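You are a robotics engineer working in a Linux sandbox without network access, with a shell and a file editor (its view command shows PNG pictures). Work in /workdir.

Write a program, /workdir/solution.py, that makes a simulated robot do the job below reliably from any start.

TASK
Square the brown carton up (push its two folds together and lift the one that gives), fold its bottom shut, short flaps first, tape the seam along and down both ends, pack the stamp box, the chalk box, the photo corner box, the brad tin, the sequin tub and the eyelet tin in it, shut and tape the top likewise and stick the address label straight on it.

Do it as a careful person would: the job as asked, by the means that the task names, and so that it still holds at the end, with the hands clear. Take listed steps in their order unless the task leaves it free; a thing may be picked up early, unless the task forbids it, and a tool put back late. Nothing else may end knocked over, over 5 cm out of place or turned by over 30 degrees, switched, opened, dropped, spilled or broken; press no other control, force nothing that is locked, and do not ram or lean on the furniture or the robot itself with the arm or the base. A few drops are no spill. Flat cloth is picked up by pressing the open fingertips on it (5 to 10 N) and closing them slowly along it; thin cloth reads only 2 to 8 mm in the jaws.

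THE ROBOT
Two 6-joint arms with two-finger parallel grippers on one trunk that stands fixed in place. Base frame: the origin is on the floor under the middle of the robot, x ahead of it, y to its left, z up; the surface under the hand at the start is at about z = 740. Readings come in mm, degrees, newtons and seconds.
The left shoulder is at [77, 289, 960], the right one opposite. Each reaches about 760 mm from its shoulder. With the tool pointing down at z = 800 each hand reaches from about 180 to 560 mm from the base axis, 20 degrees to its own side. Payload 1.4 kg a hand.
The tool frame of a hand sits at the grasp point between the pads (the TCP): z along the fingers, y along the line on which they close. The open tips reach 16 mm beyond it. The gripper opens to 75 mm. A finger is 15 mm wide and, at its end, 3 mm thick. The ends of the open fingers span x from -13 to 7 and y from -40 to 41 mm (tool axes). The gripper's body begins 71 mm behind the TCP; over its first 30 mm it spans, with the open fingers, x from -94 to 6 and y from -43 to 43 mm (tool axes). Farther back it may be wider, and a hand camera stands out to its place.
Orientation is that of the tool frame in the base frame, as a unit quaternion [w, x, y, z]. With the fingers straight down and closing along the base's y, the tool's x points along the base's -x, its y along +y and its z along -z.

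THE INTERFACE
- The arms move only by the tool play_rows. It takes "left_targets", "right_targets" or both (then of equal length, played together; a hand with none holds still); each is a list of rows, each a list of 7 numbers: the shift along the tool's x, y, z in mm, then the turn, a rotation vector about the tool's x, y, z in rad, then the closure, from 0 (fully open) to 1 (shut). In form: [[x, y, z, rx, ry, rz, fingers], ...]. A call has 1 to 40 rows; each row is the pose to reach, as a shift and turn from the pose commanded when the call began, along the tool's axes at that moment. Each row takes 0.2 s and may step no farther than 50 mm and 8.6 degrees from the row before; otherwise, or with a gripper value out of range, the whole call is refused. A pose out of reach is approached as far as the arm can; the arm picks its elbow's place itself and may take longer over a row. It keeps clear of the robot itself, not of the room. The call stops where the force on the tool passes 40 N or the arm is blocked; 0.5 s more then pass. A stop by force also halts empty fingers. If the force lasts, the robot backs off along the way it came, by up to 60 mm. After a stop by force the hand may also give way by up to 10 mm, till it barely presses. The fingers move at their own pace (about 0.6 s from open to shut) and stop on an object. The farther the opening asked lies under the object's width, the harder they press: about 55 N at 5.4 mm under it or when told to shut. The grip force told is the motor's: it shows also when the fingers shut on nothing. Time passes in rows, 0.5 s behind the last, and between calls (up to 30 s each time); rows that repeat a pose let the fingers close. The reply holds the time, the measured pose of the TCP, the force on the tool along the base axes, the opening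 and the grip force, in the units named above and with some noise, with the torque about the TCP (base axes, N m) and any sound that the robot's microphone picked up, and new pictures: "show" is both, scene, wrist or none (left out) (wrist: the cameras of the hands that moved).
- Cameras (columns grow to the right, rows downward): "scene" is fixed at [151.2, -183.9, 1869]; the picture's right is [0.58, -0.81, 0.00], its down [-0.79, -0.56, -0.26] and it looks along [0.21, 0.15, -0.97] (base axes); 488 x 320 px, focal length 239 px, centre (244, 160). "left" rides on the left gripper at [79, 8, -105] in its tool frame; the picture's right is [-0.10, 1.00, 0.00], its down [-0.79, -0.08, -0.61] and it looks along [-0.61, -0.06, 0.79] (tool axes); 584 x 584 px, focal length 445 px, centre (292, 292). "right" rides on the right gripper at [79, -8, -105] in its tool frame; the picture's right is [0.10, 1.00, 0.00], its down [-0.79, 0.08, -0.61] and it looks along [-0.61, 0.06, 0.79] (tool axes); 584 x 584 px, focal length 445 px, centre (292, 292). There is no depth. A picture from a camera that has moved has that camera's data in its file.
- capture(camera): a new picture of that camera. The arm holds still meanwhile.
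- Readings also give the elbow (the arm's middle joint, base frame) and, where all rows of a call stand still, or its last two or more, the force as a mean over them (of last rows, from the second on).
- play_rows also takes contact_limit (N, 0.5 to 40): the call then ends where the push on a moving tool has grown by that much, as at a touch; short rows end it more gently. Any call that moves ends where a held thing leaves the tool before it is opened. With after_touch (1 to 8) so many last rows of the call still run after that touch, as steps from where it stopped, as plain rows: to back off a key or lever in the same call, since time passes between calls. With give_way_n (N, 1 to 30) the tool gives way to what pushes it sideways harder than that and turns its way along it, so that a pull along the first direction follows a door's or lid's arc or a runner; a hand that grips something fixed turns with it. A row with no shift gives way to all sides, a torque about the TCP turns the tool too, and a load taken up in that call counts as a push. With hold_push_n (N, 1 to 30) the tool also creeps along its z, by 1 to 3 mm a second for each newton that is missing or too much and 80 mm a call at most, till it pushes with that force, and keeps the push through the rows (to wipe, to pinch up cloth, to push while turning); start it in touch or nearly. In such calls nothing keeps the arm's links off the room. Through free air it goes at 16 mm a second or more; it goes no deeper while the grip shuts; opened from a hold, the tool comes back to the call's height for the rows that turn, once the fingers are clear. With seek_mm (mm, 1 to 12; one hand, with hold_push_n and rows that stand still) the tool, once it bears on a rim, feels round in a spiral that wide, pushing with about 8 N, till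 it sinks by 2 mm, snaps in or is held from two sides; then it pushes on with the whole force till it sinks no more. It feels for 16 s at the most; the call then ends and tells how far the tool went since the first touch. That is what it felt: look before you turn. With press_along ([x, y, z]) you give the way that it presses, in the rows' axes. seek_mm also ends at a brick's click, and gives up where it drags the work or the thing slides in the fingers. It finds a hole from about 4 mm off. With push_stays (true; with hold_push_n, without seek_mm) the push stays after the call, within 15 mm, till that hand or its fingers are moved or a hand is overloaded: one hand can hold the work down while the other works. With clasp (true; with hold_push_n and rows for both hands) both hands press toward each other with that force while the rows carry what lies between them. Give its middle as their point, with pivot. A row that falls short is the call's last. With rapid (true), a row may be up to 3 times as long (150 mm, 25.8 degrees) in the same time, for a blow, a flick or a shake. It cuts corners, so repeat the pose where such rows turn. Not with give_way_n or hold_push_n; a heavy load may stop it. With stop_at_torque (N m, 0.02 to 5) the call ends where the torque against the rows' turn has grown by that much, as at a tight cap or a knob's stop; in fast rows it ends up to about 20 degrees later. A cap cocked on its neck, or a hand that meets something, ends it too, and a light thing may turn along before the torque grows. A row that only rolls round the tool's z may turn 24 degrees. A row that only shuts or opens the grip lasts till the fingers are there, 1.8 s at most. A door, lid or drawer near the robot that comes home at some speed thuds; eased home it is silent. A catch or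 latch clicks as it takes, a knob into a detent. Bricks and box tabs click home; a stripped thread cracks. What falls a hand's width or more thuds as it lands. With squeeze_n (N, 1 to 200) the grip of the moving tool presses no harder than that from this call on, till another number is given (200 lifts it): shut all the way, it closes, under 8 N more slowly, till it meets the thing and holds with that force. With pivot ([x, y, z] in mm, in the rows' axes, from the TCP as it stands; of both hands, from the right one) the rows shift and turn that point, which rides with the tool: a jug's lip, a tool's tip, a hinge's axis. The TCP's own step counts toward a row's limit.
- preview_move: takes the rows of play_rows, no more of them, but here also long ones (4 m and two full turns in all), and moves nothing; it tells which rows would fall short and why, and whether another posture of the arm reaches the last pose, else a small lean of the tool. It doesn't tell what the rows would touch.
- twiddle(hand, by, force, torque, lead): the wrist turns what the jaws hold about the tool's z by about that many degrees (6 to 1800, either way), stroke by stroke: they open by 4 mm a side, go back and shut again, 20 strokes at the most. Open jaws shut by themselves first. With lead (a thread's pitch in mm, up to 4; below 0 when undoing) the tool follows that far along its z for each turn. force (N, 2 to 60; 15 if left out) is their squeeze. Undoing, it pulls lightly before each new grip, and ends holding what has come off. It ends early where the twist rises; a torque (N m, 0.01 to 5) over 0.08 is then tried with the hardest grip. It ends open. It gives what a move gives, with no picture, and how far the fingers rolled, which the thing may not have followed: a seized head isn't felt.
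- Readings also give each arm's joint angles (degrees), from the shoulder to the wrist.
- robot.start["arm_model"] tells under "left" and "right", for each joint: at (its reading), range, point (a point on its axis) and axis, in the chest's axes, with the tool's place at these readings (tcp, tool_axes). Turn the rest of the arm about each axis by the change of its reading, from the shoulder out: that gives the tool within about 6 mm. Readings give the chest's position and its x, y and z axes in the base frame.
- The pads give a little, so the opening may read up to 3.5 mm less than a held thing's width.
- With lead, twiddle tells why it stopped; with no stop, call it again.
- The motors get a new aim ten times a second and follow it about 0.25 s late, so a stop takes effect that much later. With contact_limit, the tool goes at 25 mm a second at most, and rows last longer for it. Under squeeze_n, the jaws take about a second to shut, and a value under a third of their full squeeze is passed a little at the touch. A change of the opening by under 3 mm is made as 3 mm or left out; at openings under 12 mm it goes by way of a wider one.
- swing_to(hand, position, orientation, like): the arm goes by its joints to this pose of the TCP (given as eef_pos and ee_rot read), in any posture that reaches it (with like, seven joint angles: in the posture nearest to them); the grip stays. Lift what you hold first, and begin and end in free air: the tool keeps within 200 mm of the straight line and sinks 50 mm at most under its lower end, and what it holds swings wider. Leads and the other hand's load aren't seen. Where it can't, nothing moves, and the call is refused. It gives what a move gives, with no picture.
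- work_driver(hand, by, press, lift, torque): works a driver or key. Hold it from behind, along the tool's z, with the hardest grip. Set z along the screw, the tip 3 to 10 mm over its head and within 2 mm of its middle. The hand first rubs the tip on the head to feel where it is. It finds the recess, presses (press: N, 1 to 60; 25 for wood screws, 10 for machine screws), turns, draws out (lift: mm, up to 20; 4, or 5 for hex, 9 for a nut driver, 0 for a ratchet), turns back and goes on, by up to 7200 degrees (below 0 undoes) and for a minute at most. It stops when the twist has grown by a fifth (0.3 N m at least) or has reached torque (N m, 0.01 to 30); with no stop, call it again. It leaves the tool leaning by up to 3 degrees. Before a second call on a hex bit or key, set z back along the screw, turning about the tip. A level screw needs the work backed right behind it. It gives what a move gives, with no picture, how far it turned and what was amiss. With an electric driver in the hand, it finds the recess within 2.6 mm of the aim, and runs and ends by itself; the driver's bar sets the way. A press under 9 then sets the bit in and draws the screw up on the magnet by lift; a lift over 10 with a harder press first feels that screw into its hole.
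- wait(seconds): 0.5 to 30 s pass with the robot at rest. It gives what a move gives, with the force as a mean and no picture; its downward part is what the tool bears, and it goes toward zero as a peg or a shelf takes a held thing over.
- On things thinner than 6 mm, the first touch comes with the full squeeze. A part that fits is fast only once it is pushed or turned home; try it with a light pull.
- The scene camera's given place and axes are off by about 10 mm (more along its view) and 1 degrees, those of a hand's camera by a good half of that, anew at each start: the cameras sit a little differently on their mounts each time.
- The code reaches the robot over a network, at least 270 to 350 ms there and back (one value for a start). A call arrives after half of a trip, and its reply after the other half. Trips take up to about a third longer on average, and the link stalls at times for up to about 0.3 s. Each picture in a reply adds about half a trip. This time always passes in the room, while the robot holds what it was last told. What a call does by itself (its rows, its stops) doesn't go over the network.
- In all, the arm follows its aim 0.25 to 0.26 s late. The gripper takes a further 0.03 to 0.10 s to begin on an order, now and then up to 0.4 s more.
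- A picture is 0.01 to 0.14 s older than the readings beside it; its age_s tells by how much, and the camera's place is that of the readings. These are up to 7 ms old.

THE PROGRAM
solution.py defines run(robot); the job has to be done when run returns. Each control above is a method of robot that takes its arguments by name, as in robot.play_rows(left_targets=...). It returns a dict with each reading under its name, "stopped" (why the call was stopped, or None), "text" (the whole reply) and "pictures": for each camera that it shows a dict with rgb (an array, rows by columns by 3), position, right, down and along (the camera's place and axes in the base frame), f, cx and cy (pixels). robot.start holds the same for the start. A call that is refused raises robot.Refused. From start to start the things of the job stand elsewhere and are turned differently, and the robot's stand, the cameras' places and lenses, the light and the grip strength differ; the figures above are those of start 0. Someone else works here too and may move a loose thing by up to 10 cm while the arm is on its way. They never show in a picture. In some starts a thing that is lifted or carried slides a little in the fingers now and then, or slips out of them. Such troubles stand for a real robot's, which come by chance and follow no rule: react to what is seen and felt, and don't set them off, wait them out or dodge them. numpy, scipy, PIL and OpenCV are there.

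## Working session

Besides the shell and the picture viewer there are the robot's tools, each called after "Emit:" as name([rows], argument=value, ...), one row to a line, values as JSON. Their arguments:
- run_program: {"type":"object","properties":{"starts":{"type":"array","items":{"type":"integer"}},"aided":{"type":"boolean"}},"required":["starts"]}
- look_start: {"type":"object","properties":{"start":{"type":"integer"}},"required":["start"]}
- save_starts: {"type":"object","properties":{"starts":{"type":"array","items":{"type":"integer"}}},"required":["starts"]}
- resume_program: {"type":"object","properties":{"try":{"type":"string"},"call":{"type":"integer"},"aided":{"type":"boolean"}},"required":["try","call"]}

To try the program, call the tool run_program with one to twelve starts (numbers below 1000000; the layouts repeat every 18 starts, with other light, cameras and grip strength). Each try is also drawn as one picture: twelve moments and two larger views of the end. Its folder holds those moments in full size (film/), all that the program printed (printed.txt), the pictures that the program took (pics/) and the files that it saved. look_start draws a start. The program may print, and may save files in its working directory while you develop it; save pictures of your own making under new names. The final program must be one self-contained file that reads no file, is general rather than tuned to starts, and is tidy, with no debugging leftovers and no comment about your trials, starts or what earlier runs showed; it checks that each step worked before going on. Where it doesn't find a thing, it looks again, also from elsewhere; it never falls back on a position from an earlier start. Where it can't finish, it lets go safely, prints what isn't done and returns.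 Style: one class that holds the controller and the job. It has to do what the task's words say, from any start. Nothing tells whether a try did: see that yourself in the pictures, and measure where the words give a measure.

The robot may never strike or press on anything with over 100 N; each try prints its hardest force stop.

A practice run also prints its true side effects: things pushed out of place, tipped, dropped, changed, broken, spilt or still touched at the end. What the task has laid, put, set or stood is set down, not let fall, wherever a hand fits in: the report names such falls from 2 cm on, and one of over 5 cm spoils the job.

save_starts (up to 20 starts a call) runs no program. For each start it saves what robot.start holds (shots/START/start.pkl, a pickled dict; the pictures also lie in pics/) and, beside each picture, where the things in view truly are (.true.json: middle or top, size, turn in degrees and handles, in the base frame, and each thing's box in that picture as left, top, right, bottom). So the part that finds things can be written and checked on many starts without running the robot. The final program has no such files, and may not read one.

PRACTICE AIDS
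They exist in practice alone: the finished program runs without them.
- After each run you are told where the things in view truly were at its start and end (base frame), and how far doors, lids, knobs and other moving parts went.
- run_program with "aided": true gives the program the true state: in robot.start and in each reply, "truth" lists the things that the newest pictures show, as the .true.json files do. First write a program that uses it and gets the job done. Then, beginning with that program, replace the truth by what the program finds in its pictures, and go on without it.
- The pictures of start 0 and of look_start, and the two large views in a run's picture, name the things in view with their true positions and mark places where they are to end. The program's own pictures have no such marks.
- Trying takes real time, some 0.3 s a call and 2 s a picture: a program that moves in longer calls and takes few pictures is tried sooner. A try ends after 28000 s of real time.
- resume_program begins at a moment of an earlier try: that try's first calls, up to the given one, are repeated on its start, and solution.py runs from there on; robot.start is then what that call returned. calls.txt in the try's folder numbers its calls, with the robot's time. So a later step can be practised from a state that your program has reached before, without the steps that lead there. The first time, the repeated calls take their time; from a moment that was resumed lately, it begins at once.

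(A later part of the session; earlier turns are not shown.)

View /workdir/v/a.png

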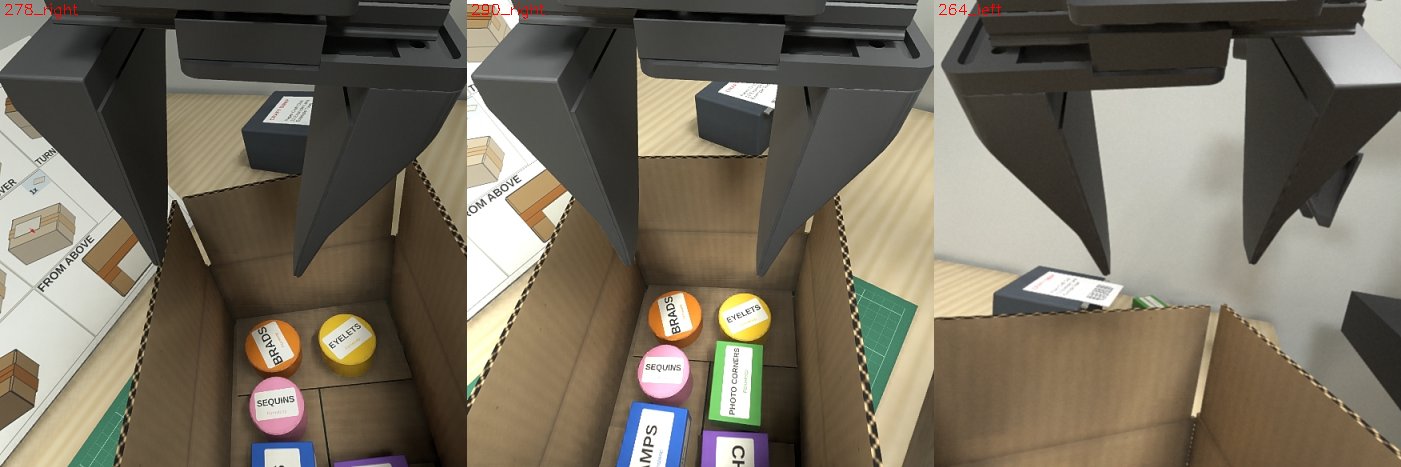

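```bash
cd /workdir/runs; for r in 072 073 074 075; do echo "## $r"; sed -n '/^def experiment/,$p' ${r}*/solution.py | tail -n +4; head -1 ${r}*/calls.txt; grep -v "^state" ${r}*/printed.txt | cut -c1-130; done; echo; grep -v "^state" 071*/printed.txt | cut -c1-130
```

```text
## 072
    j.blocks['box']=Block(A(c[0],c[1],833),turn(Z,b),A(114,86,93))
    R=down(b+25,55);B=lambda out,F:(tip(c-(114+out)*s-40*Z,R),R,1,F*s)
    j.travel('right',*B(25,0)[:3]);j.move(right=[B(1,0)],speed=50,show='scene');rep('brace')
    j.move(left=[G(95,10,-150,0,-6)],speed=30,rest=2,show='scene');rep('less')
    for ds in(105,113,121,129,137):
        j.move(left=[G(ds,10,-155,0,-5)],speed=30,rest=2,show='scene');rep('edge')
        if roller_at(j)[2]-c[2]<-6:break
    j.move(left=[G(126,-15,-158,-3,-1.5),G(126,-25,-158,-6,-1.5)],right=[B(0,3),B(0,6)],speed=30,rest=2,show='scene');rep('wall')
    j.move(left=[G(126,-75,-158,-6,-1.5)],speed=30,rest=2,show='scene');rep('down')
    for psi in(-140,-125,-110):
        j.move(left=[G(126,-75,psi,-5,-1.5)],speed=30,rest=2,show='scene');rep('cut')
        if 'snap' in j.reading['text']:break
1 2.5 s play_rows
[450.5 121.5 926. ] 32.0
[1 start] s97 n-10 z4 e 24 -8 F -17 2 RFz -2 gap 28 90.0 90.3 90.2 [407.0, 191.0, 873.0] -148.0 90 []
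[3 brace] s98 n-10 z4 e 25 -8 F -16 1 RFz 0 gap 28 90.0 90.3 90.2 [407.0, 192.0, 873.0] -148.0 90 []
[4 less] s103 n-5 z5 e 8 -5 F -18 -1 RFz 0 gap 4 90.0 90.3 90.2 [408.0, 192.0, 874.0] -148.0 90 []
Traceback (most recent call last):
  File "solution.py", line 469, in run
  File "solution.py", line 671, in experiment
  File "solution.py", line 381, in move
  File "solution.py", line 293, in play
<run_path>.Trouble: the left hand cannot reach [ 698.  257. 1066.]

## 073
    R=down(b+25,55);B=lambda out,F:(tip(c-(114+out)*s-40*Z,R),R,1,F*s)
    j.move(right=[B(45,0)],left=[G(100,10,-128,0,-6)],speed=30,rest=2,show='scene');rep('less')
    for ds in(110,118,126,132):
        j.move(left=[G(ds,10,-128,0,-4)],speed=30,rest=2,show='scene');rep('edge')
        if roller_at(j)[2]-c[2]<-6:break
    j.move(left=[G(120,-12,-132,0,0),G(80,-12,-148,-1,0)],speed=30,rest=2,show='scene');rep('pull')
    c,b=boxat(j);c[2]=926;b=wrap(b);s,n,G,rep=taping(j,c,b)
    j.move(left=[G(126,-15,-152,-3,-1.5),G(126,-25,-152,-6,-1.5)],right=[B(0,3),B(0,6)],speed=30,rest=2,show='scene');rep('wall')
    j.move(left=[G(126,-75,-152,-6,-1.5)],speed=30,rest=2,show='scene');rep('down')
    for psi in(-140,-125,-110):
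        j.move(left=[G(126,-75,psi,-5,-1.5)],speed=30,rest=2,show='scene');rep('cut')
        if 'snap' in j.reading['text']:break
1 2.5 s play_rows
[450.5 122.5 926. ] 32.0
[1 start] s97 n-11 z4 e 25 -8 F -16 1 RFz -0 gap 28 90.0 90.3 90.2 [407.0, 192.0, 873.0] -148.0 90 []
[2 less] s101 n-2 z5 e 1 -5 F 14 5 RFz -1 gap 77 90.0 90.3 90.2 [407.0, 192.0, 873.0] -148.0 90 []
[3 edge] s121 n1 z-5 e 11 -15 F -16 -8 RFz -1 gap 61 90.0 90.3 90.2 [406.0, 192.0, 873.0] -148.0 90 []
[4 edge] s128 n1 z-7 e 10 -17 F -17 -9 RFz -1 gap 47 90.0 90.3 90.2 [406.0, 192.0, 873.0] -148.0 90 []
[5 pull] s78 n0 z-6 e -2 6 F 2 0 RFz -1 gap 48 90.0 90.3 90.2 [372.0, 172.0, 873.0] -148.0 90 []
  TEXT 6 heard: rip
[6 wall] s121 n2 z-26 e -5 -1 F 5 -0 RFz 1 gap 31 90.0 90.3 90.2 [377.0, 176.0, 873.0] -148.0 90 []
  TEXT 7 heard: rip
[7 down] s122 n2 z-74 e -4 1 F 5 0 RFz 1 gap 20 90.0 90.3 90.1 [379.0, 176.0, 874.0] -148.0 90 []
[8 cut] s122 n2 z-88 e -4 -13 F 20 -6 RFz 1 gap 71 90.0 90.3 90.1 [382.0, 172.0, 882.0] -147.0 90 []
[9 cut] s134 n-1 z-73 e 8 2 F 19 -2 RFz 1 gap 90 90.0 90.2 90.1 [382.0, 169.0, 873.0] -145.0 90 []
[10 cut] s142 n-7 z-55 e 16 20 F 15 2 RFz 1 gap 97 90.0 90.2 90.1 [382.0, 169.0, 873.0] -145.0 90 []
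## 074
    for dz in(-85,-95,-105):
        j.move(left=[G(132,dz,-110,-3,-2)],speed=30,rest=2,show='scene');rep('down')
        if 'snap' in j.reading['text']:break
    for ds in(150,175):
        j.move(left=[G(ds,-80,-110)],speed=30,rest=2,show='scene');rep('away')
    j.go('right',j.aim['right'].p-30*s,push=NO_PUSH)
    j.travel('right',*look_pose('right',c+90*s,300,60,35),0,show='both')
1 2.5 s play_rows
[429.  101.8 926. ] 35.0
[1 start] s131 n-6 z-55 e 16 20 F 15 2 RFz 2 gap 97 90.0 90.2 90.1 [382.0, 169.0, 873.0] -145.0 90 []
[2 down] s142 n-7 z-66 e 10 19 F -4 1 RFz 1 gap 87 90.0 90.2 90.1 [382.0, 169.0, 873.0] -145.0 90 []
[3 down] s149 n-9 z-71 e 17 24 F 5 6 RFz 1 gap 77 90.0 90.3 90.0 [382.0, 169.0, 873.0] -145.0 90 []
[4 down] s157 n-11 z-77 e 25 28 F 5 7 RFz 1 gap 67 90.0 90.3 90.0 [382.0, 169.0, 873.0] -145.0 90 []
[5 away] s162 n-5 z-70 e 12 10 F -10 -4 RFz -0 gap 92 90.0 90.3 90.0 [390.0, 177.0, 873.0] -146.0 90 []
[6 away] s177 n-2 z-77 e 2 3 F -12 -6 RFz -0 gap 78 90.0 90.3 90.0 [395.0, 181.0, 873.0] -147.0 90 []
Traceback (most recent call last):
  File "solution.py", line 469, in run
  File "solution.py", line 672, in experiment
  File "solution.py", line 411, in travel
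<run_path>.Trouble: the right hand cannot reach [ 439.   43. 1041.]

## 075
    j.move(left=[G(124,-50,-152,-6,-1.5)],speed=30,rest=2,show='scene');rep('down')
    for psi,dz in((-140,-50),(-130,-48),(-120,-46),(-110,-44),(-100,-40),(-100,-50)):
        j.move(left=[G(124+max(0,psi+132)*.45,dz,psi,-5,0)],speed=30,rest=2,show='scene');rep(f'cut{psi}')
        if 'snap' in j.reading['text']:break
    j.go('right',j.aim['right'].p-30*s,push=NO_PUSH)
    j.go('left',j.aim['left'].p+30*s,push=NO_PUSH,show='scene');rep('away')
1 2.5 s play_rows
[420.5 106.5 926. ] 32.0
[1 start] s115 n1 z-25 e -5 -0 F 5 1 RFz 2 gap 31 90.0 90.3 90.2 [377.0, 176.0, 873.0] -148.0 90 []
  TEXT 2 heard: rip
[2 down] s115 n2 z-51 e -9 -1 F -2 -1 RFz 1 gap 31 90.0 90.3 90.1 [378.0, 176.0, 874.0] -148.0 90 []
[3 cut-140] s117 n1 z-56 e -7 -6 F 20 -6 RFz 1 gap 79 90.0 90.3 90.1 [380.0, 174.0, 875.0] -147.0 90 []
  TEXT 4 heard: snap
[4 cut-130] s119 n-0 z-53 e -6 -5 F 18 -5 RFz 1 gap 85 90.0 90.2 90.1 [381.0, 174.0, 873.0] -147.0 90 []
[6 away] s158 n4 z-43 e 3 5 F -13 -7 RFz -2 gap 76 90.0 90.2 90.1 [355.0, 161.0, 873.0] -149.0 90 []

[421.5 111.6 926. ] 28.0
grasp [ 24.1   0.  -11.2] [ 12.1  -3.1 -16.1]
[5 holder] s-159 n3 z-74 e -1 -2 F 0 -2 RFz 12 gap -2 90.1 90.3 90.3 [384.0, 182.0, 873.0] -152.0 90 []
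[6 wall] s-108 n4 z-51 e 18 9 F -6 -7 RFz 12 gap 28 90.1 90.3 90.3 [397.0, 187.0, 873.0] -150.0 90 []
  TEXT 7 heard: rip, rip
[7 up] s-88 n3 z28 e 38 24 F -2 -10 RFz 12 gap 66 90.0 90.3 90.3 [407.0, 191.0, 873.0] -148.0 90 []
  TEXT 8 heard: rip
[8 top] s-56 n3 z6 e 14 -6 F -5 -3 RFz 12 gap 43 90.1 90.3 90.3 [407.0, 191.0, 873.0] -148.0 90 []
[9 holder off] s-56 n3 z6 e 14 -6 F -5 -3 RFz -4 gap 40 90.1 90.3 90.3 [407.0, 191.0, 873.0] -148.0 90 []
  TEXT 11 heard: rip, rip
[11 top] s6 n-1 z5 e 26 -7 F -7 -2 RFz -3 gap 28 90.0 90.2 90.3 [407.0, 191.0, 873.0] -148.0 90 []
  TEXT 12 heard: rip, rip, rip
[12 top] s75 n-8 z5 e 35 -7 F -11 -1 RFz -3 gap 82 90.0 90.3 90.3 [407.0, 191.0, 873.0] -148.0 90 []
  TEXT 13 heard: rip, rip
[13 top] s109 n-8 z4 e 24 -8 F -17 0 RFz -2 gap 28 90.0 90.3 90.2 [407.0, 191.0, 873.0] -148.0 90 []
```

```bash
cd /workdir; ls; ls dev; wc -l dev/*.py | tail -70; cat dev/mk.sh
```

```text
__pycache__
dev
pics
runs
shots
solution.py
start0
truth_tab.py
v
allT.pkl
an1.py
an2.py
an3.py
an4.py
an5.py
an6.py
an7.py
an8.py
an9.py
ba1.py
ba10.pkl
ba2.py
ba28.pkl
ba3.py
ba46.pkl
bot0.py
devlog.py
e1.py
e10.py
e11.py
e12.py
e13.py
e14.py
e15.py
e16.py
e17.py
e18.py
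e19.py
e2.py
e20.py
e21.py
e22.py
e23.py
e24.py
e25.py
e26.py
e27.py
e28.py
e29.py
e3.py
e30.py
e31.py
e32.py
e33.py
e4.py
e5.py
e6.py
e7.py
e8.py
e9.py
film.py
k1.py
k2.py
k3.py
k4.py
k5.py
k6.py
kin.py
lagrows.pkl
lib.py
lib0.py
mask_left.npy
mask_right.npy
mk.sh
ov.py
p0_head.py
p0b_space.py
p1_motion.py
rect.py
sc.py
t1.py
t2.py
t3.py
t4.py
tile.py
true10.pkl
true28.pkl
true46.pkl
x0.py
x1.py
    22 dev/an2.py
    18 dev/an3.py
    22 dev/an4.py
    11 dev/an5.py
    17 dev/an6.py
    14 dev/an7.py
    26 dev/an8.py
    23 dev/an9.py
    45 dev/ba1.py
    51 dev/ba2.py
    24 dev/ba3.py
    54 dev/bot0.py
    67 dev/devlog.py
    13 dev/e1.py
    11 dev/e10.py
     4 dev/e11.py
    18 dev/e12.py
    17 dev/e13.py
     9 dev/e14.py
    21 dev/e15.py
     8 dev/e16.py
    17 dev/e17.py
    15 dev/e18.py
    15 dev/e19.py
    27 dev/e2.py
    16 dev/e20.py
    23 dev/e21.py
    12 dev/e22.py
    11 dev/e23.py
    13 dev/e24.py
    13 dev/e25.py
    21 dev/e26.py
     9 dev/e27.py
    14 dev/e28.py
     6 dev/e29.py
    15 dev/e3.py
    16 dev/e30.py
    10 dev/e31.py
     8 dev/e32.py
     4 dev/e33.py
    22 dev/e4.py
    30 dev/e5.py
    30 dev/e6.py
    22 dev/e7.py
    44 dev/e8.py
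    27 dev/e9.py
     9 dev/film.py
    26 dev/k1.py
    12 dev/k2.py
    28 dev/k3.py
    20 dev/k4.py
    38 dev/k5.py
    20 dev/k6.py
    51 dev/kin.py
    36 dev/lib.py
    69 dev/lib0.py
    10 dev/ov.py
   112 dev/p0_head.py
   107 dev/p0b_space.py
   229 dev/p1_motion.py
    23 dev/rect.py
    10 dev/sc.py
    17 dev/t1.py
     5 dev/t2.py
    12 dev/t3.py
     9 dev/t4.py
    12 dev/tile.py
   214 dev/x0.py
   102 dev/x1.py
  2130 total
#!/bin/bash
cd /workdir/dev; cat p0_head.py p0b_space.py p1_motion.py devlog.py "$@" > /workdir/solution.py; python3 -m py_compile /workdir/solution.py
```

```bash
cd /workdir/dev; cat p0_head.py p0b_space.py
```

```text
"""Erects, packs, tapes and labels a carton with two soft arms."""
from collections import namedtuple
from functools import lru_cache

import cv2
import numpy as np
from scipy import ndimage
from scipy.optimize import least_squares
from scipy.spatial.distance import cdist
from scipy.spatial.transform import Rotation

HANDS = ("left", "right")
X, Y, Z = np.eye(3)
TABLE = 740.0


def unit(v):
    v = np.asarray(v, float)
    return v / np.linalg.norm(v)


def turn(axis, degrees):
    return cv2.Rodrigues(unit(axis) * np.radians(degrees))[0]


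def rotvec(R):
    return Rotation.from_matrix(R).as_rotvec()


def angle_between(Ra, Rb):
    return np.degrees(np.linalg.norm(rotvec(Ra @ Rb.T)))


def frame(z, x=None, y=None):
    """Axes with the given z and an x or y as near as can be to the one given."""
    z = unit(z)
    if x is not None:
        x = unit(np.asarray(x, float) - z * np.dot(x, z))
        return np.column_stack([x, np.cross(z, x), z])
    y = unit(np.asarray(y, float) - z * np.dot(y, z))
    return np.column_stack([np.cross(y, z), y, z])


def down(yaw=0.0, tilt=0.0, side=0.0):
    """Fingers down, then swung left by side, forward by tilt and turned by yaw."""
    return turn(Z, yaw) @ turn(-Y, tilt) @ turn(X, side) @ np.diag([-1.0, 1.0, -1.0])


def wrap(degrees, period=360.0):
    return (degrees + period / 2) % period - period / 2


# The arm: base yaw, three pitch joints, wrist yaw and roll (mm, rad).
BASE = {"left": np.array([60.0, 300.0, 960.0]), "right": np.array([60.0, -300.0, 960.0])}
SHOULDER_OUT, UPPER_ARM, FOREARM, WRIST_LINK = 20.0, 264.0, np.array([245.0, 60.0]), 74.0
TCP_FROM_WRIST = np.array([44.0, 0.0, 166.3])
JOINT_RANGE = np.radians([[-148, 148], [-88, 118], [-88, 85], [-88, 88], [-88, 88], [-118, 118]])
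TOOL_AT_ZERO = np.array([[0.0, 0.0, 1.0], [0.0, 1.0, 0.0], [-1.0, 0.0, 0.0]])


def spin(axis, rad):
    c, s = np.cos(rad), np.sin(rad)
    i, j = (axis + 1) % 3, (axis + 2) % 3
    R = np.eye(3)
    R[i, i] = R[j, j] = c
    R[j, i], R[i, j] = s, -s
    return R


def forward(hand, q):
    """TCP position, tool axes, and each joint's point and axis."""
    R1 = spin(2, q[0])
    R2 = R1 @ spin(1, q[1])
    R3 = R2 @ spin(1, q[2])
    R4 = R3 @ spin(1, q[3])
    R5 = R4 @ spin(2, q[4])
    R = R5 @ spin(0, q[5]) @ TOOL_AT_ZERO
    shoulder = BASE[hand] + R1[:, 0] * SHOULDER_OUT
    elbow = shoulder + R2[:, 2] * UPPER_ARM
    bend = elbow + R3[:, 0] * FOREARM[0] + R3[:, 2] * FOREARM[1]
    wrist = bend + R4[:, 0] * WRIST_LINK
    points = np.array([BASE[hand], shoulder, elbow, bend, wrist, wrist])
    axes = np.array([Z, R1[:, 1], R1[:, 1], R1[:, 1], R4[:, 2], R5[:, 0]])
    return wrist + R @ TCP_FROM_WRIST, R, points, axes


def jacobian(hand, q):
    p, _, points, axes = forward(hand, q)
    return np.vstack([np.cross(axes, p - points).T, axes.T])


def inverse(hand, p, R):
    """Joint angles for a pose, and the room to the nearest limit in degrees (below 0: out of reach)."""
    w = np.asarray(p, float) - R @ TCP_FROM_WRIST - BASE[hand]
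    heading = np.arctan2(w[1], w[0])
    local = spin(2, -heading) @ R @ TOOL_AT_ZERO.T
    yaw = np.arcsin(np.clip(local[1, 0], -1, 1))
    pitch = np.arctan2(-local[2, 0], local[0, 0])
    if pitch < -np.pi / 2:
        pitch += 2 * np.pi
    roll = np.arctan2(-local[1, 2], local[1, 1])
    out = np.hypot(w[0], w[1]) - SHOULDER_OUT - WRIST_LINK * np.cos(pitch)
    up = w[2] + WRIST_LINK * np.sin(pitch)
    fore, span = np.linalg.norm(FOREARM), np.hypot(out, up)
    cosine = (span ** 2 - UPPER_ARM ** 2 - fore ** 2) / (2 * UPPER_ARM * fore)
    bend = np.arccos(np.clip(cosine, -1, 1))
    shoulder = np.arctan2(out, up) - np.arctan2(fore * np.sin(bend), UPPER_ARM + fore * np.cos(bend))
    elbow = bend - np.arctan2(*FOREARM)
    q = np.array([heading, shoulder, elbow, pitch - shoulder - elbow, yaw, roll])
    room = np.degrees(min((q - JOINT_RANGE[:, 0]).min(), (JOINT_RANGE[:, 1] - q).min()))
    return q, min(room, (UPPER_ARM + fore - 4 - span) / 2)



# A solid that the arms keep clear of: its middle, its axes and half of its size along them.
Block = namedtuple("Block", "centre axes half")
ROBOT_BLOCKS = [Block(np.array([0.0, 0, 860]), np.eye(3), np.array([155.0, 420, 32])),
                Block(np.array([0.0, 0, 1300]), np.eye(3), np.array([45.0, 45, 500]))]


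@lru_cache(maxsize=None)
def hand_balls(grip):
    """The gripper as balls (x, y, z, radius) in the tool frame."""
    finger = [(1, 0, 11, 5), (-5, 1, -3, 8), (-4, 2, -22, 10), (-24, 2, -22, 10), (-6, 6, -42, 12),
              (-30, 6, -42, 12), (-52, 7, -48, 11)] + [(x, 16, -62, 9) for x in (-87, -66, -45, -24, -2)]
    balls = [(x, side * (37.5 * (1 - grip) + out), z, r) for side in (-1, 1) for x, out, z, r in finger]
    balls += [(x, y, -78, 15) for x in (-8, -44, -80) for y in (-28, 0, 28)] + [(-80, 0, -103, 15)]
    balls += [(-44, 0, z, 30) for z in (-105, -135, -166)] + [(x, 0, -123, 8) for x in (5, 25, 45, 65)]
    return np.array(balls + [(86, 8, -118, 15), (86, -8, -118, 15)], float)


def arm_balls(hand, q, tool_balls):
    """Balls in the base frame that stand for an arm and what its tool carries."""
    p, R, points, axes = forward(hand, q)
    _, shoulder, elbow, bend, wrist, _ = points
    knee = elbow + FOREARM[1] * spin(2, q[0]) @ spin(1, q[1] + q[2])[:, 2]
    centres = [wrist + 40 * axes[4], wrist + 75 * axes[4], (wrist + bend) / 2]
    centres += [knee + part * (bend - knee) for part in np.linspace(0, 1, 7)]
    centres += [shoulder + part * (elbow - shoulder) for part in (0.4, 0.6, 0.8, 1.0)]
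    return np.vstack([np.c_[p + tool_balls[:, :3] @ R.T, tool_balls[:, 3]], np.c_[centres, [31] * 2 + [35] * 12]])


def stacked(blocks):
    return Block(*(np.array(field) for field in zip(*blocks)))


def gap_to_blocks(balls, blocks):
    """The least distance between the balls and the stacked blocks; below 0 where they overlap."""
    out = np.abs((balls[:, :3] - blocks.centre[:, None]) @ blocks.axes) - blocks.half[:, None]
    distance = np.sqrt((np.maximum(out, 0) ** 2).sum(axis=2)) + np.minimum(out.max(axis=2), 0)
    return (distance - balls[:, 3]).min()


def gap_between(a, b):
    return (cdist(a[:, :3], b[:, :3]) - a[:, 3:] - b[:, 3]).min()


def find_way(start, goal, gap, random, margin=22.0):
    """Joint angles that lead from start to goal with room to spare, by two trees that grow together."""
    reach = np.array([450.0, 450, 350, 250, 200, 110])
    ends = [(q, gap(q) - 2) for q in (start, goal)]

    def span(a, b):
        return np.linalg.norm((a - b) * reach, axis=-1)

    def advance(a, b):
        """The farthest free place on the straight way from a to b."""
        count = int(span(a, b) / 14) + 1
        for i in range(1, count + 1):
            q = a + (b - a) * i / count
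            if gap(q) < min([margin] + [room + 0.2 * span(q, end) for end, room in ends]):
                return a + (b - a) * (i - 1) / count
        return b

    if advance(start, goal) is goal:
        return [start, goal]
    trees = [[[start]], [[goal]]]
    for attempt in range(1500):
        spread = random.uniform(0.05, 0.7)
        target = start + (goal - start) * random.choice([0, random.random(), 1]) + random.normal(0, spread, 6)
        target = np.clip(target, JOINT_RANGE[:, 0] + 0.08, JOINT_RANGE[:, 1] - 0.08)
        target[2] = max(target[2], -1.0)
        branches = []
        for tree in trees[::1 if attempt % 2 else -1]:
            branch = tree[np.argmin(span(np.array([b[-1] for b in tree]), target))]
            wanted, target = target, advance(branch[-1], target)
            branches.append(branch + [target])
            if span(branch[-1], target) > 1:
                tree.append(branches[-1])
        if target is wanted:
            first, second = branches[::1 if attempt % 2 else -1]
            way = first + second[-2::-1]
            for _ in range(60):
                i = random.integers(len(way) - 2)
                k = random.integers(i + 1, len(way) - 1)
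                a, b = (way[n] + random.random() * (way[n + 1] - way[n]) for n in (i, k))
                if advance(a, b) is b:
                    way = way[:i + 1] + [a, b] + way[k + 1:]
            short = [start]
            while len(way) > 1:
                way = way[next((k for k in range(len(way) - 1, 1, -1) if advance(way[0], way[k]) is way[k]), 1):]
                short.append(way[0])
            return short
    return None


def climb(score, start, spread, random, rounds=12, size=30):
    """The best parameters that a shrinking cloud of random tries finds, and their score."""
    best = middle = np.array(start, float)
    top, spread = score(best), np.array(spread, float)
    for _ in range(rounds):
        tries = middle + spread * random.standard_normal((size, len(best)))
        scores = np.array([score(t) for t in tries])
        elite = tries[np.argsort(-scores)[:size // 5]]
        if scores.max() > top:
            best, top = elite[0], scores.max()
        spread = 0.5 * spread + 0.5 * np.sqrt(((elite - middle) ** 2).mean(axis=0)) * 0.85
        middle = (elite.sum(axis=0) + best) / (len(elite) + 1)
    return best, top
```

```bash
cd /workdir/dev; cat p1_motion.py devlog.py
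```

```text
# A joint comes to rest this far behind its command, and yields to a load like a spring (N mm per rad).
FRICTION_LAG = np.radians([0.28, 0.05, 1.05, 1.2, 1.0, 0.85])
DROOP = np.radians([0.0, -0.17, -0.18, 0.0, 0.0, 0.0])
BACKLASH = np.radians([0.15, 0.08, 0.03, 0.1, 0.15, 0.1])
STIFFNESS = np.array([80.0, 80.0, 80.0, 10.0, 10.0, 10.0]) * 1000
LONGEST_LEAD = 62.0
FINGERTIP = np.array([0.0, 0.0, 16.0])
NO_PUSH = np.zeros(3)

# What a hand is told: the TCP's place and axes, the closure, and the force that it is to exert.
Aim = namedtuple("Aim", "p R grip push", defaults=(None,) * 4)


def lag_limit(q):
    """How far a command leads a moving joint; the shoulder's friction grows with the arm's reach."""
    lever = 5.4 * UPPER_ARM * np.sin(q[1]) + 3.7 * (FOREARM @ [np.cos(q[1] + q[2]), np.sin(q[1] + q[2])] + 20)
    return FRICTION_LAG + BACKLASH + np.radians([0, abs(lever) / 1000, 0, 0, 0, 0])


class Trouble(Exception):
    """A step of the job has failed."""


class Job:
    """The controller of both arms and the steps of the job."""

    def __init__(self, robot):
        self.robot = robot
        self.reading = dict(robot.start)
        self.offset = {h: np.zeros(6) for h in HANDS}
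        self.lag = {h: np.zeros(6) for h in HANDS}
        self.trim = {h: np.zeros(6) for h in HANDS}
        self.load = {h: (0.0, np.zeros(3)) for h in HANDS}
        self.contact = {h: FINGERTIP for h in HANDS}
        self.aim = {h: Aim(grip=0.0, push=NO_PUSH) for h in HANDS}
        self.carried = {h: np.zeros((0, 4)) for h in HANDS}
        self.blocks = {"table": Block(np.array([500.0, 0, TABLE - 100]), np.eye(3), np.array([900.0, 1500, 100]))}
        self.random = np.random.default_rng(0)
        self.command = {h: self.joints(h) for h in HANDS}
        for hand in HANDS:
            self.anchor(hand)

    # ---------------------------------------------------------------- readings

    def joints(self, hand):
        w, x, y, z = self.reading[hand + "_ee_rot"]
        q = inverse(hand, self.reading[hand + "_eef_pos"], Rotation.from_quat([x, y, z, w]).as_matrix())[0]
        told = np.array(self.reading[hand + "_joint angles"])[[0, 1, 3, 4, 5, 6]] - [0, 0, 90, 0, 90, 0]
        told = np.radians(told * ([-1, 1, 1, 1, 1, -1] if hand == "left" else [1, 1, 1, 1, -1, 1]))
        return q if np.abs(q - told).max() < 0.004 else told

    def slack(self, hand):
        return -BACKLASH * np.clip(self.lag[hand] / lag_limit(self.command[hand]), -1, 1)

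    def pose(self, hand):
        """Where the tool truly is, as far as the calibration tells."""
        return forward(hand, self.joints(hand) + self.offset[hand] + self.slack(hand))[:2]

    def force(self, hand):
        return np.array(self.reading.get(hand + "_mean force", self.reading[hand + "_wrist_force"]))

    def width(self, hand):
        return self.reading[hand + "_width"]

    def note(self, reply):
        self.reading = {k: v for k, v in self.reading.items() if "mean force" not in k}
        self.reading.update(reply)
        return reply

    # ------------------------------------------------------------------ motion

    def deflection(self, hand, q, push):
        """How far the joints yield to the held load and to a push at the contact point."""
        p, R, points, axes = forward(hand, q)
        weight, centre = self.load[hand]
        sag, give = (np.sum(np.cross(p + R @ point - points, force) * axes, axis=1) / STIFFNESS
                     for point, force in ((centre, weight * Z), (self.contact[hand], push)))
        lead = np.linalg.norm(give @ np.cross(axes, p - points))
        return sag + give * min(1.0, (LONGEST_LEAD + 3.3 * np.linalg.norm(push)) / max(lead, 1.0))

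    def lead(self, hand, q, lag, push):
        """The command that brings the joints to q."""
        return q - self.offset[hand] + lag + DROOP + self.trim[hand] + self.deflection(hand, q, push)

    def anchor(self, hand):
        """Takes the place where a free hand has come to rest as its aim, so that the next move makes up for the miss."""
        p, R = self.pose(hand)
        self.aim[hand] = self.aim[hand]._replace(p=p, R=R)
        miss = self.command[hand] - self.lead(hand, inverse(hand, p, R)[0], self.lag[hand], self.aim[hand].push)
        self.trim[hand] = np.clip(self.trim[hand] + miss, -0.03, 0.03)

    def play(self, paths, **options):
        """Plays aims, one a row, leading each joint by its friction and its load. True if it ran through."""
        rows = {}
        for hand, path in paths.items():
            lag, before = self.lag[hand], inverse(hand, *self.aim[hand][:2])[0]
            rows[hand] = [(self.command[hand], lag, self.aim[hand])]
            for aim in path:
                q, room = inverse(hand, aim.p, aim.R)
                if room < -1 or gap_to_blocks(arm_balls(hand, q, hand_balls(aim.grip)), stacked(ROBOT_BLOCKS)) < 2:
                    raise Trouble(f"the {hand} hand cannot reach {np.round(aim.p)}")
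                lag = np.clip(lag + 5 * (q - before), -lag_limit(q), lag_limit(q))
                command = self.lead(hand, q, lag, aim.push)
                rows[hand].append((np.clip(command, JOINT_RANGE[:, 0] + 0.01, JOINT_RANGE[:, 1] - 0.01), lag, aim))
                before = q
        rows = self.split_long_rows(rows)
        show = options.pop("show", None)
        count = len(next(iter(rows.values())))
        for first in range(1, count, 40):
            call = dict(options, show=show) if show and first + 40 >= count else dict(options)
            for hand in rows:
                p0, R0 = forward(hand, self.command[hand])[:2]
                call[hand + "_targets"] = []
                for command, _, aim in rows[hand][first:first + 40]:
                    p, R = forward(hand, command)[:2]
                    call[hand + "_targets"].append(np.r_[R0.T @ (p - p0), rotvec(R0.T @ R), aim.grip].tolist())
            reply = self.note(self.robot.play_rows(**call))
            stopped = reply["stopped"] or "out of reach" in reply["text"]
            for hand in rows:
                played = rows[hand][first - 1:first + 40]
                self.command[hand], self.lag[hand], self.aim[hand] = played[-1]
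                if stopped:
                    self.recover_command(hand, played)
            if stopped:
                if "now the measured one" in reply["text"]:
                    for hand in HANDS:
                        self.adopt(hand, self.joints(hand))
                return False
        return True

    def recover_command(self, hand, played):
        """After a stop the command lies on the rows' line, as far along as the tool got."""
        here = forward(hand, self.joints(hand))[:2]
        best = np.inf
        for a, b in zip(played, played[1:]):
            for part in np.linspace(0, 1, 25):
                command = a[0] + part * (b[0] - a[0])
                p, R = forward(hand, command)[:2]
                miss = np.hypot(np.linalg.norm(p - here[0]), angle_between(R, here[1]))
                if miss < best:
                    best, found, self.aim[hand] = miss, command, b[2]
        self.adopt(hand, found)

    def adopt(self, hand, command):
        self.command[hand] = command
        self.aim[hand] = Aim(*self.pose(hand), self.aim[hand].grip, NO_PUSH)
        lag = command - inverse(hand, *self.aim[hand][:2])[0] + self.offset[hand]
        self.lag[hand], self.trim[hand] = np.clip(lag, -lag_limit(command), lag_limit(command)), np.zeros(6)

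    @staticmethod
    def split_long_rows(rows):
        split = {hand: [own[0]] for hand, own in rows.items()}
        for i in range(1, len(next(iter(rows.values())))):
            parts = 1
            for hand, own in rows.items():
                (pa, Ra), (pb, Rb) = forward(hand, own[i - 1][0])[:2], forward(hand, own[i][0])[:2]
                parts = max(parts, int(max(np.linalg.norm(pb - pa) / 47, angle_between(Ra, Rb) / 8.1)) + 1)
            for hand, own in rows.items():
                for k in range(1, parts + 1):
                    split[hand].append((own[i - 1][0] + (own[i][0] - own[i - 1][0]) * k / parts, *own[i][1:]))
        return split

    def move(self, speed=150.0, rest=1, arcs=False, exact=False, **options):
        """Moves through waypoints (the fields of Aim; None keeps a value), given per hand and played together.

        The way between two waypoints is straight, or with arcs straight in the joints' angles.
        With exact, the hands begin in free air and make up for what they have missed so far.
        """
        ways = {hand: options.pop(hand) for hand in HANDS if hand in options}
        for hand in ways if exact else ():
            self.anchor(hand)
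        now = {hand: self.aim[hand] for hand in ways}
        paths = {hand: [] for hand in ways}
        for i in range(max(len(way) for way in ways.values())):
            goal, steps = {}, 1
            for hand, way in ways.items():
                point = Aim(*way[min(i, len(way) - 1)])
                a = now[hand]
                b = goal[hand] = Aim(*(old if new is None else new for old, new in zip(a, point)))
                length = max(np.linalg.norm(b.p - a.p), 5 * angle_between(b.R, a.R) * min(1.0, speed / 100))
                steps = max(steps, int(np.ceil(max(length / (0.2 * speed), np.linalg.norm(b.push - a.push) / 3))))
            for hand in ways:
                a, b = now[hand], goal[hand]
                qa, qb, twist = inverse(hand, a.p, a.R)[0], inverse(hand, b.p, b.R)[0], rotvec(b.R @ a.R.T)
                for part in np.arange(1, steps + 1) / steps:
                    if arcs and part < 1:
                        pose = forward(hand, qa + part * (qb - qa))[:2]
                    else:
                        pose = a.p + part * (b.p - a.p), Rotation.from_rotvec(part * twist).as_matrix() @ a.R
                    paths[hand].append(Aim(*pose, b.grip, a.push + part * (b.push - a.push)))
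            now = goal
        return self.play({hand: path + path[-1:] * rest for hand, path in paths.items()}, **options)

    def go(self, hand, p=None, R=None, grip=None, push=None, **options):
        return self.move(**{hand: [Aim(p, R, grip, push)]}, **options)

    # -------------------------------------------------------------- free space

    def gauge(self, hand, grip=None, ignore=()):
        """A function of a hand's joint angles that tells how clear it is of all things and of the other arm."""
        other = HANDS[hand == "left"]
        theirs = arm_balls(other, inverse(other, *self.aim[other][:2])[0],
                           np.vstack([hand_balls(self.aim[other].grip), self.carried[other]]))
        own = np.vstack([hand_balls(self.aim[hand].grip if grip is None else grip), self.carried[hand]])
        blocks = stacked([block for name, block in self.blocks.items() if not name.startswith(ignore)] + ROBOT_BLOCKS)

        def gap(q):
            balls = arm_balls(hand, q, own)
            return min(gap_to_blocks(balls, blocks), gap_between(balls, theirs))
        return gap

    def clearance(self, hand, p, R, grip=None, ignore=()):
        """The room around a pose in mm; below 0 where it touches something or is out of reach."""
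        q, room = inverse(hand, p, R)
        return min(self.gauge(hand, grip, ignore)(q), 4 * room)

    def travel(self, hand, p, R, grip=None, speed=200.0, rest=3, **options):
        """Takes a hand through free air to a pose, round whatever is in the way."""
        grip = self.aim[hand].grip if grip is None else grip
        start, (goal, room) = inverse(hand, *self.aim[hand][:2])[0], inverse(hand, p, R)
        if room < 0:
            raise Trouble(f"the {hand} hand cannot reach {np.round(p)}")
        way = find_way(start, goal, self.gauge(hand, min(grip, self.aim[hand].grip)), self.random)
        if way is None:
            raise Trouble(f"the {hand} hand finds no way to {np.round(p)}")
        aims = [Aim(*forward(hand, q)[:2], grip, NO_PUSH) for q in way[1:]]
        self.trim[hand] = np.zeros(6)
        return self.move(**{hand: aims}, speed=speed, rest=rest, arcs=True, **options)

import pickle, time, traceback
np.set_printoptions(precision=1,suppress=True,linewidth=170)
A=lambda *a:np.array(a,float)
class Logged:
    "dev only: records calls"
    def __init__(s,robot):
        s.r=robot;s.start=robot.start;s.Refused=robot.Refused;s.log=[('start',{},robot.start)];s.n=0;s.states={}
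    def __getattr__(s,name):
        f=getattr(s.r,name)
        def call(**kw):
            s.snap()
            r=f(**kw);s.n+=1;s.log.append((name,kw,r))
            ex=[l for l in r['text'].split('\n') if not (l.startswith('stops so far') or l.startswith(('time','left_','right_','chest','left joints','right joints','pictures')))]
            if ex and name!='capture':print('  TEXT',s.n,' | '.join(ex)[:200])
            return r
        return call
    def snap(s):
        d={k:v for k,v in s.j.__dict__.items() if k not in('robot','reading','extra')}
        d['aim']={h:tuple(a) for h,a in d['aim'].items()};d['blocks']={h:tuple(a) for h,a in d['blocks'].items()}
        s.states[s.key()]=pickle.dumps(d)
    def key(s):
        r=s.j.reading;return (round(r['time'],1),)+tuple(np.round(r['left_eef_pos']))+tuple(np.round(r['right_eef_pos']))
    def save(s,extra=None):
        s.snap();pickle.dump(s.states,open('states.pkl','wb'))
        pickle.dump(dict(log=s.log,extra=extra),open('log.pkl','wb'))
def truth(j): return {t['name'].replace('brown carton ','').replace('brown ',''):t for t in j.reading.get('truth',[])}
def say(j,tag='',hands=HANDS,tr=True):
    o=f"[{j.robot.n} {tag}] t={j.reading['time']:.0f}"
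    for h in hands:
        p,R=j.pose(h);cp,cR=j.aim[h][:2]
        o+=f" | {h[0]} p{p.round()} e{p-cp} er{angle_between(R,cR):.1f} F{j.force(h).round()} w{j.width(h):.0f}"
    T=truth(j)
    if tr and T:
        ab=lambda n:''.join(w[0] for w in n.replace('bottom','B').replace('top','T').replace('wall','W').replace(' flap','').split())
        o+='\n      '+' '.join(f"{ab(n)}:{t['now']:.0f}" for n,t in sorted(T.items()) if 'now' in t)
        if 'carton' in T:t=T['carton'];o+=f" carton{t['centre']} y{t['yaw']} t{t['tilt']}"
    print(o)
def run(robot):
    robot=Logged(robot);j=Job(robot)
    robot.j=j;j.resumed=False
    if robot.start['time']>0:
        import glob
        k=np.array(robot.key());best=(9,None)
        for f in sorted(glob.glob('/workdir/runs/*/states.pkl'))[::-1]:
            for kk,v in pickle.load(open(f,'rb')).items():
                d=np.abs(np.array(kk)-k).max()
                if d<best[0]:best=(d,v,f)
            if best[0]<0.3:break
        if best[1] is None:print('NO STATE')
        else:
            j.__dict__.update(pickle.loads(best[1]));j.aim={h:Aim(*a) for h,a in j.aim.items()};j.blocks={h:Block(*a) for h,a in j.blocks.items()};print('state',best[0],best[2]);j.resumed=True
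    try: experiment(j)
    except Exception: print('\n'.join(l for l in traceback.format_exc().split('\n') if not l.startswith('    '))[-600:])
    robot.save(getattr(j,'extra',None))
def cal10(j):
    j.offset={'left':np.radians([0.4,0.66,-0.85,0.89,-0.43,-0.42]),'right':np.radians([0.47,-0.54,1.,-0.93,-1.44,1.53])}
    for h in HANDS:j.anchor(h)
def walls(j):
    T=truth(j);o=[]
    for n in('left wall','right wall','back wall'):
        if n in T:o.append(f"{n[0]}{T[n]['now']} z{T[n]['centre'][2]}")
    return ' '.join(o)
def tip(p,R): return p-R@FINGERTIP
def TH(j):
    T=truth(j)
    return [T[n]['now'] for n in('left wall','right wall') if n in T][0] if 'back wall' not in T else 180-T['back wall']['now']
```

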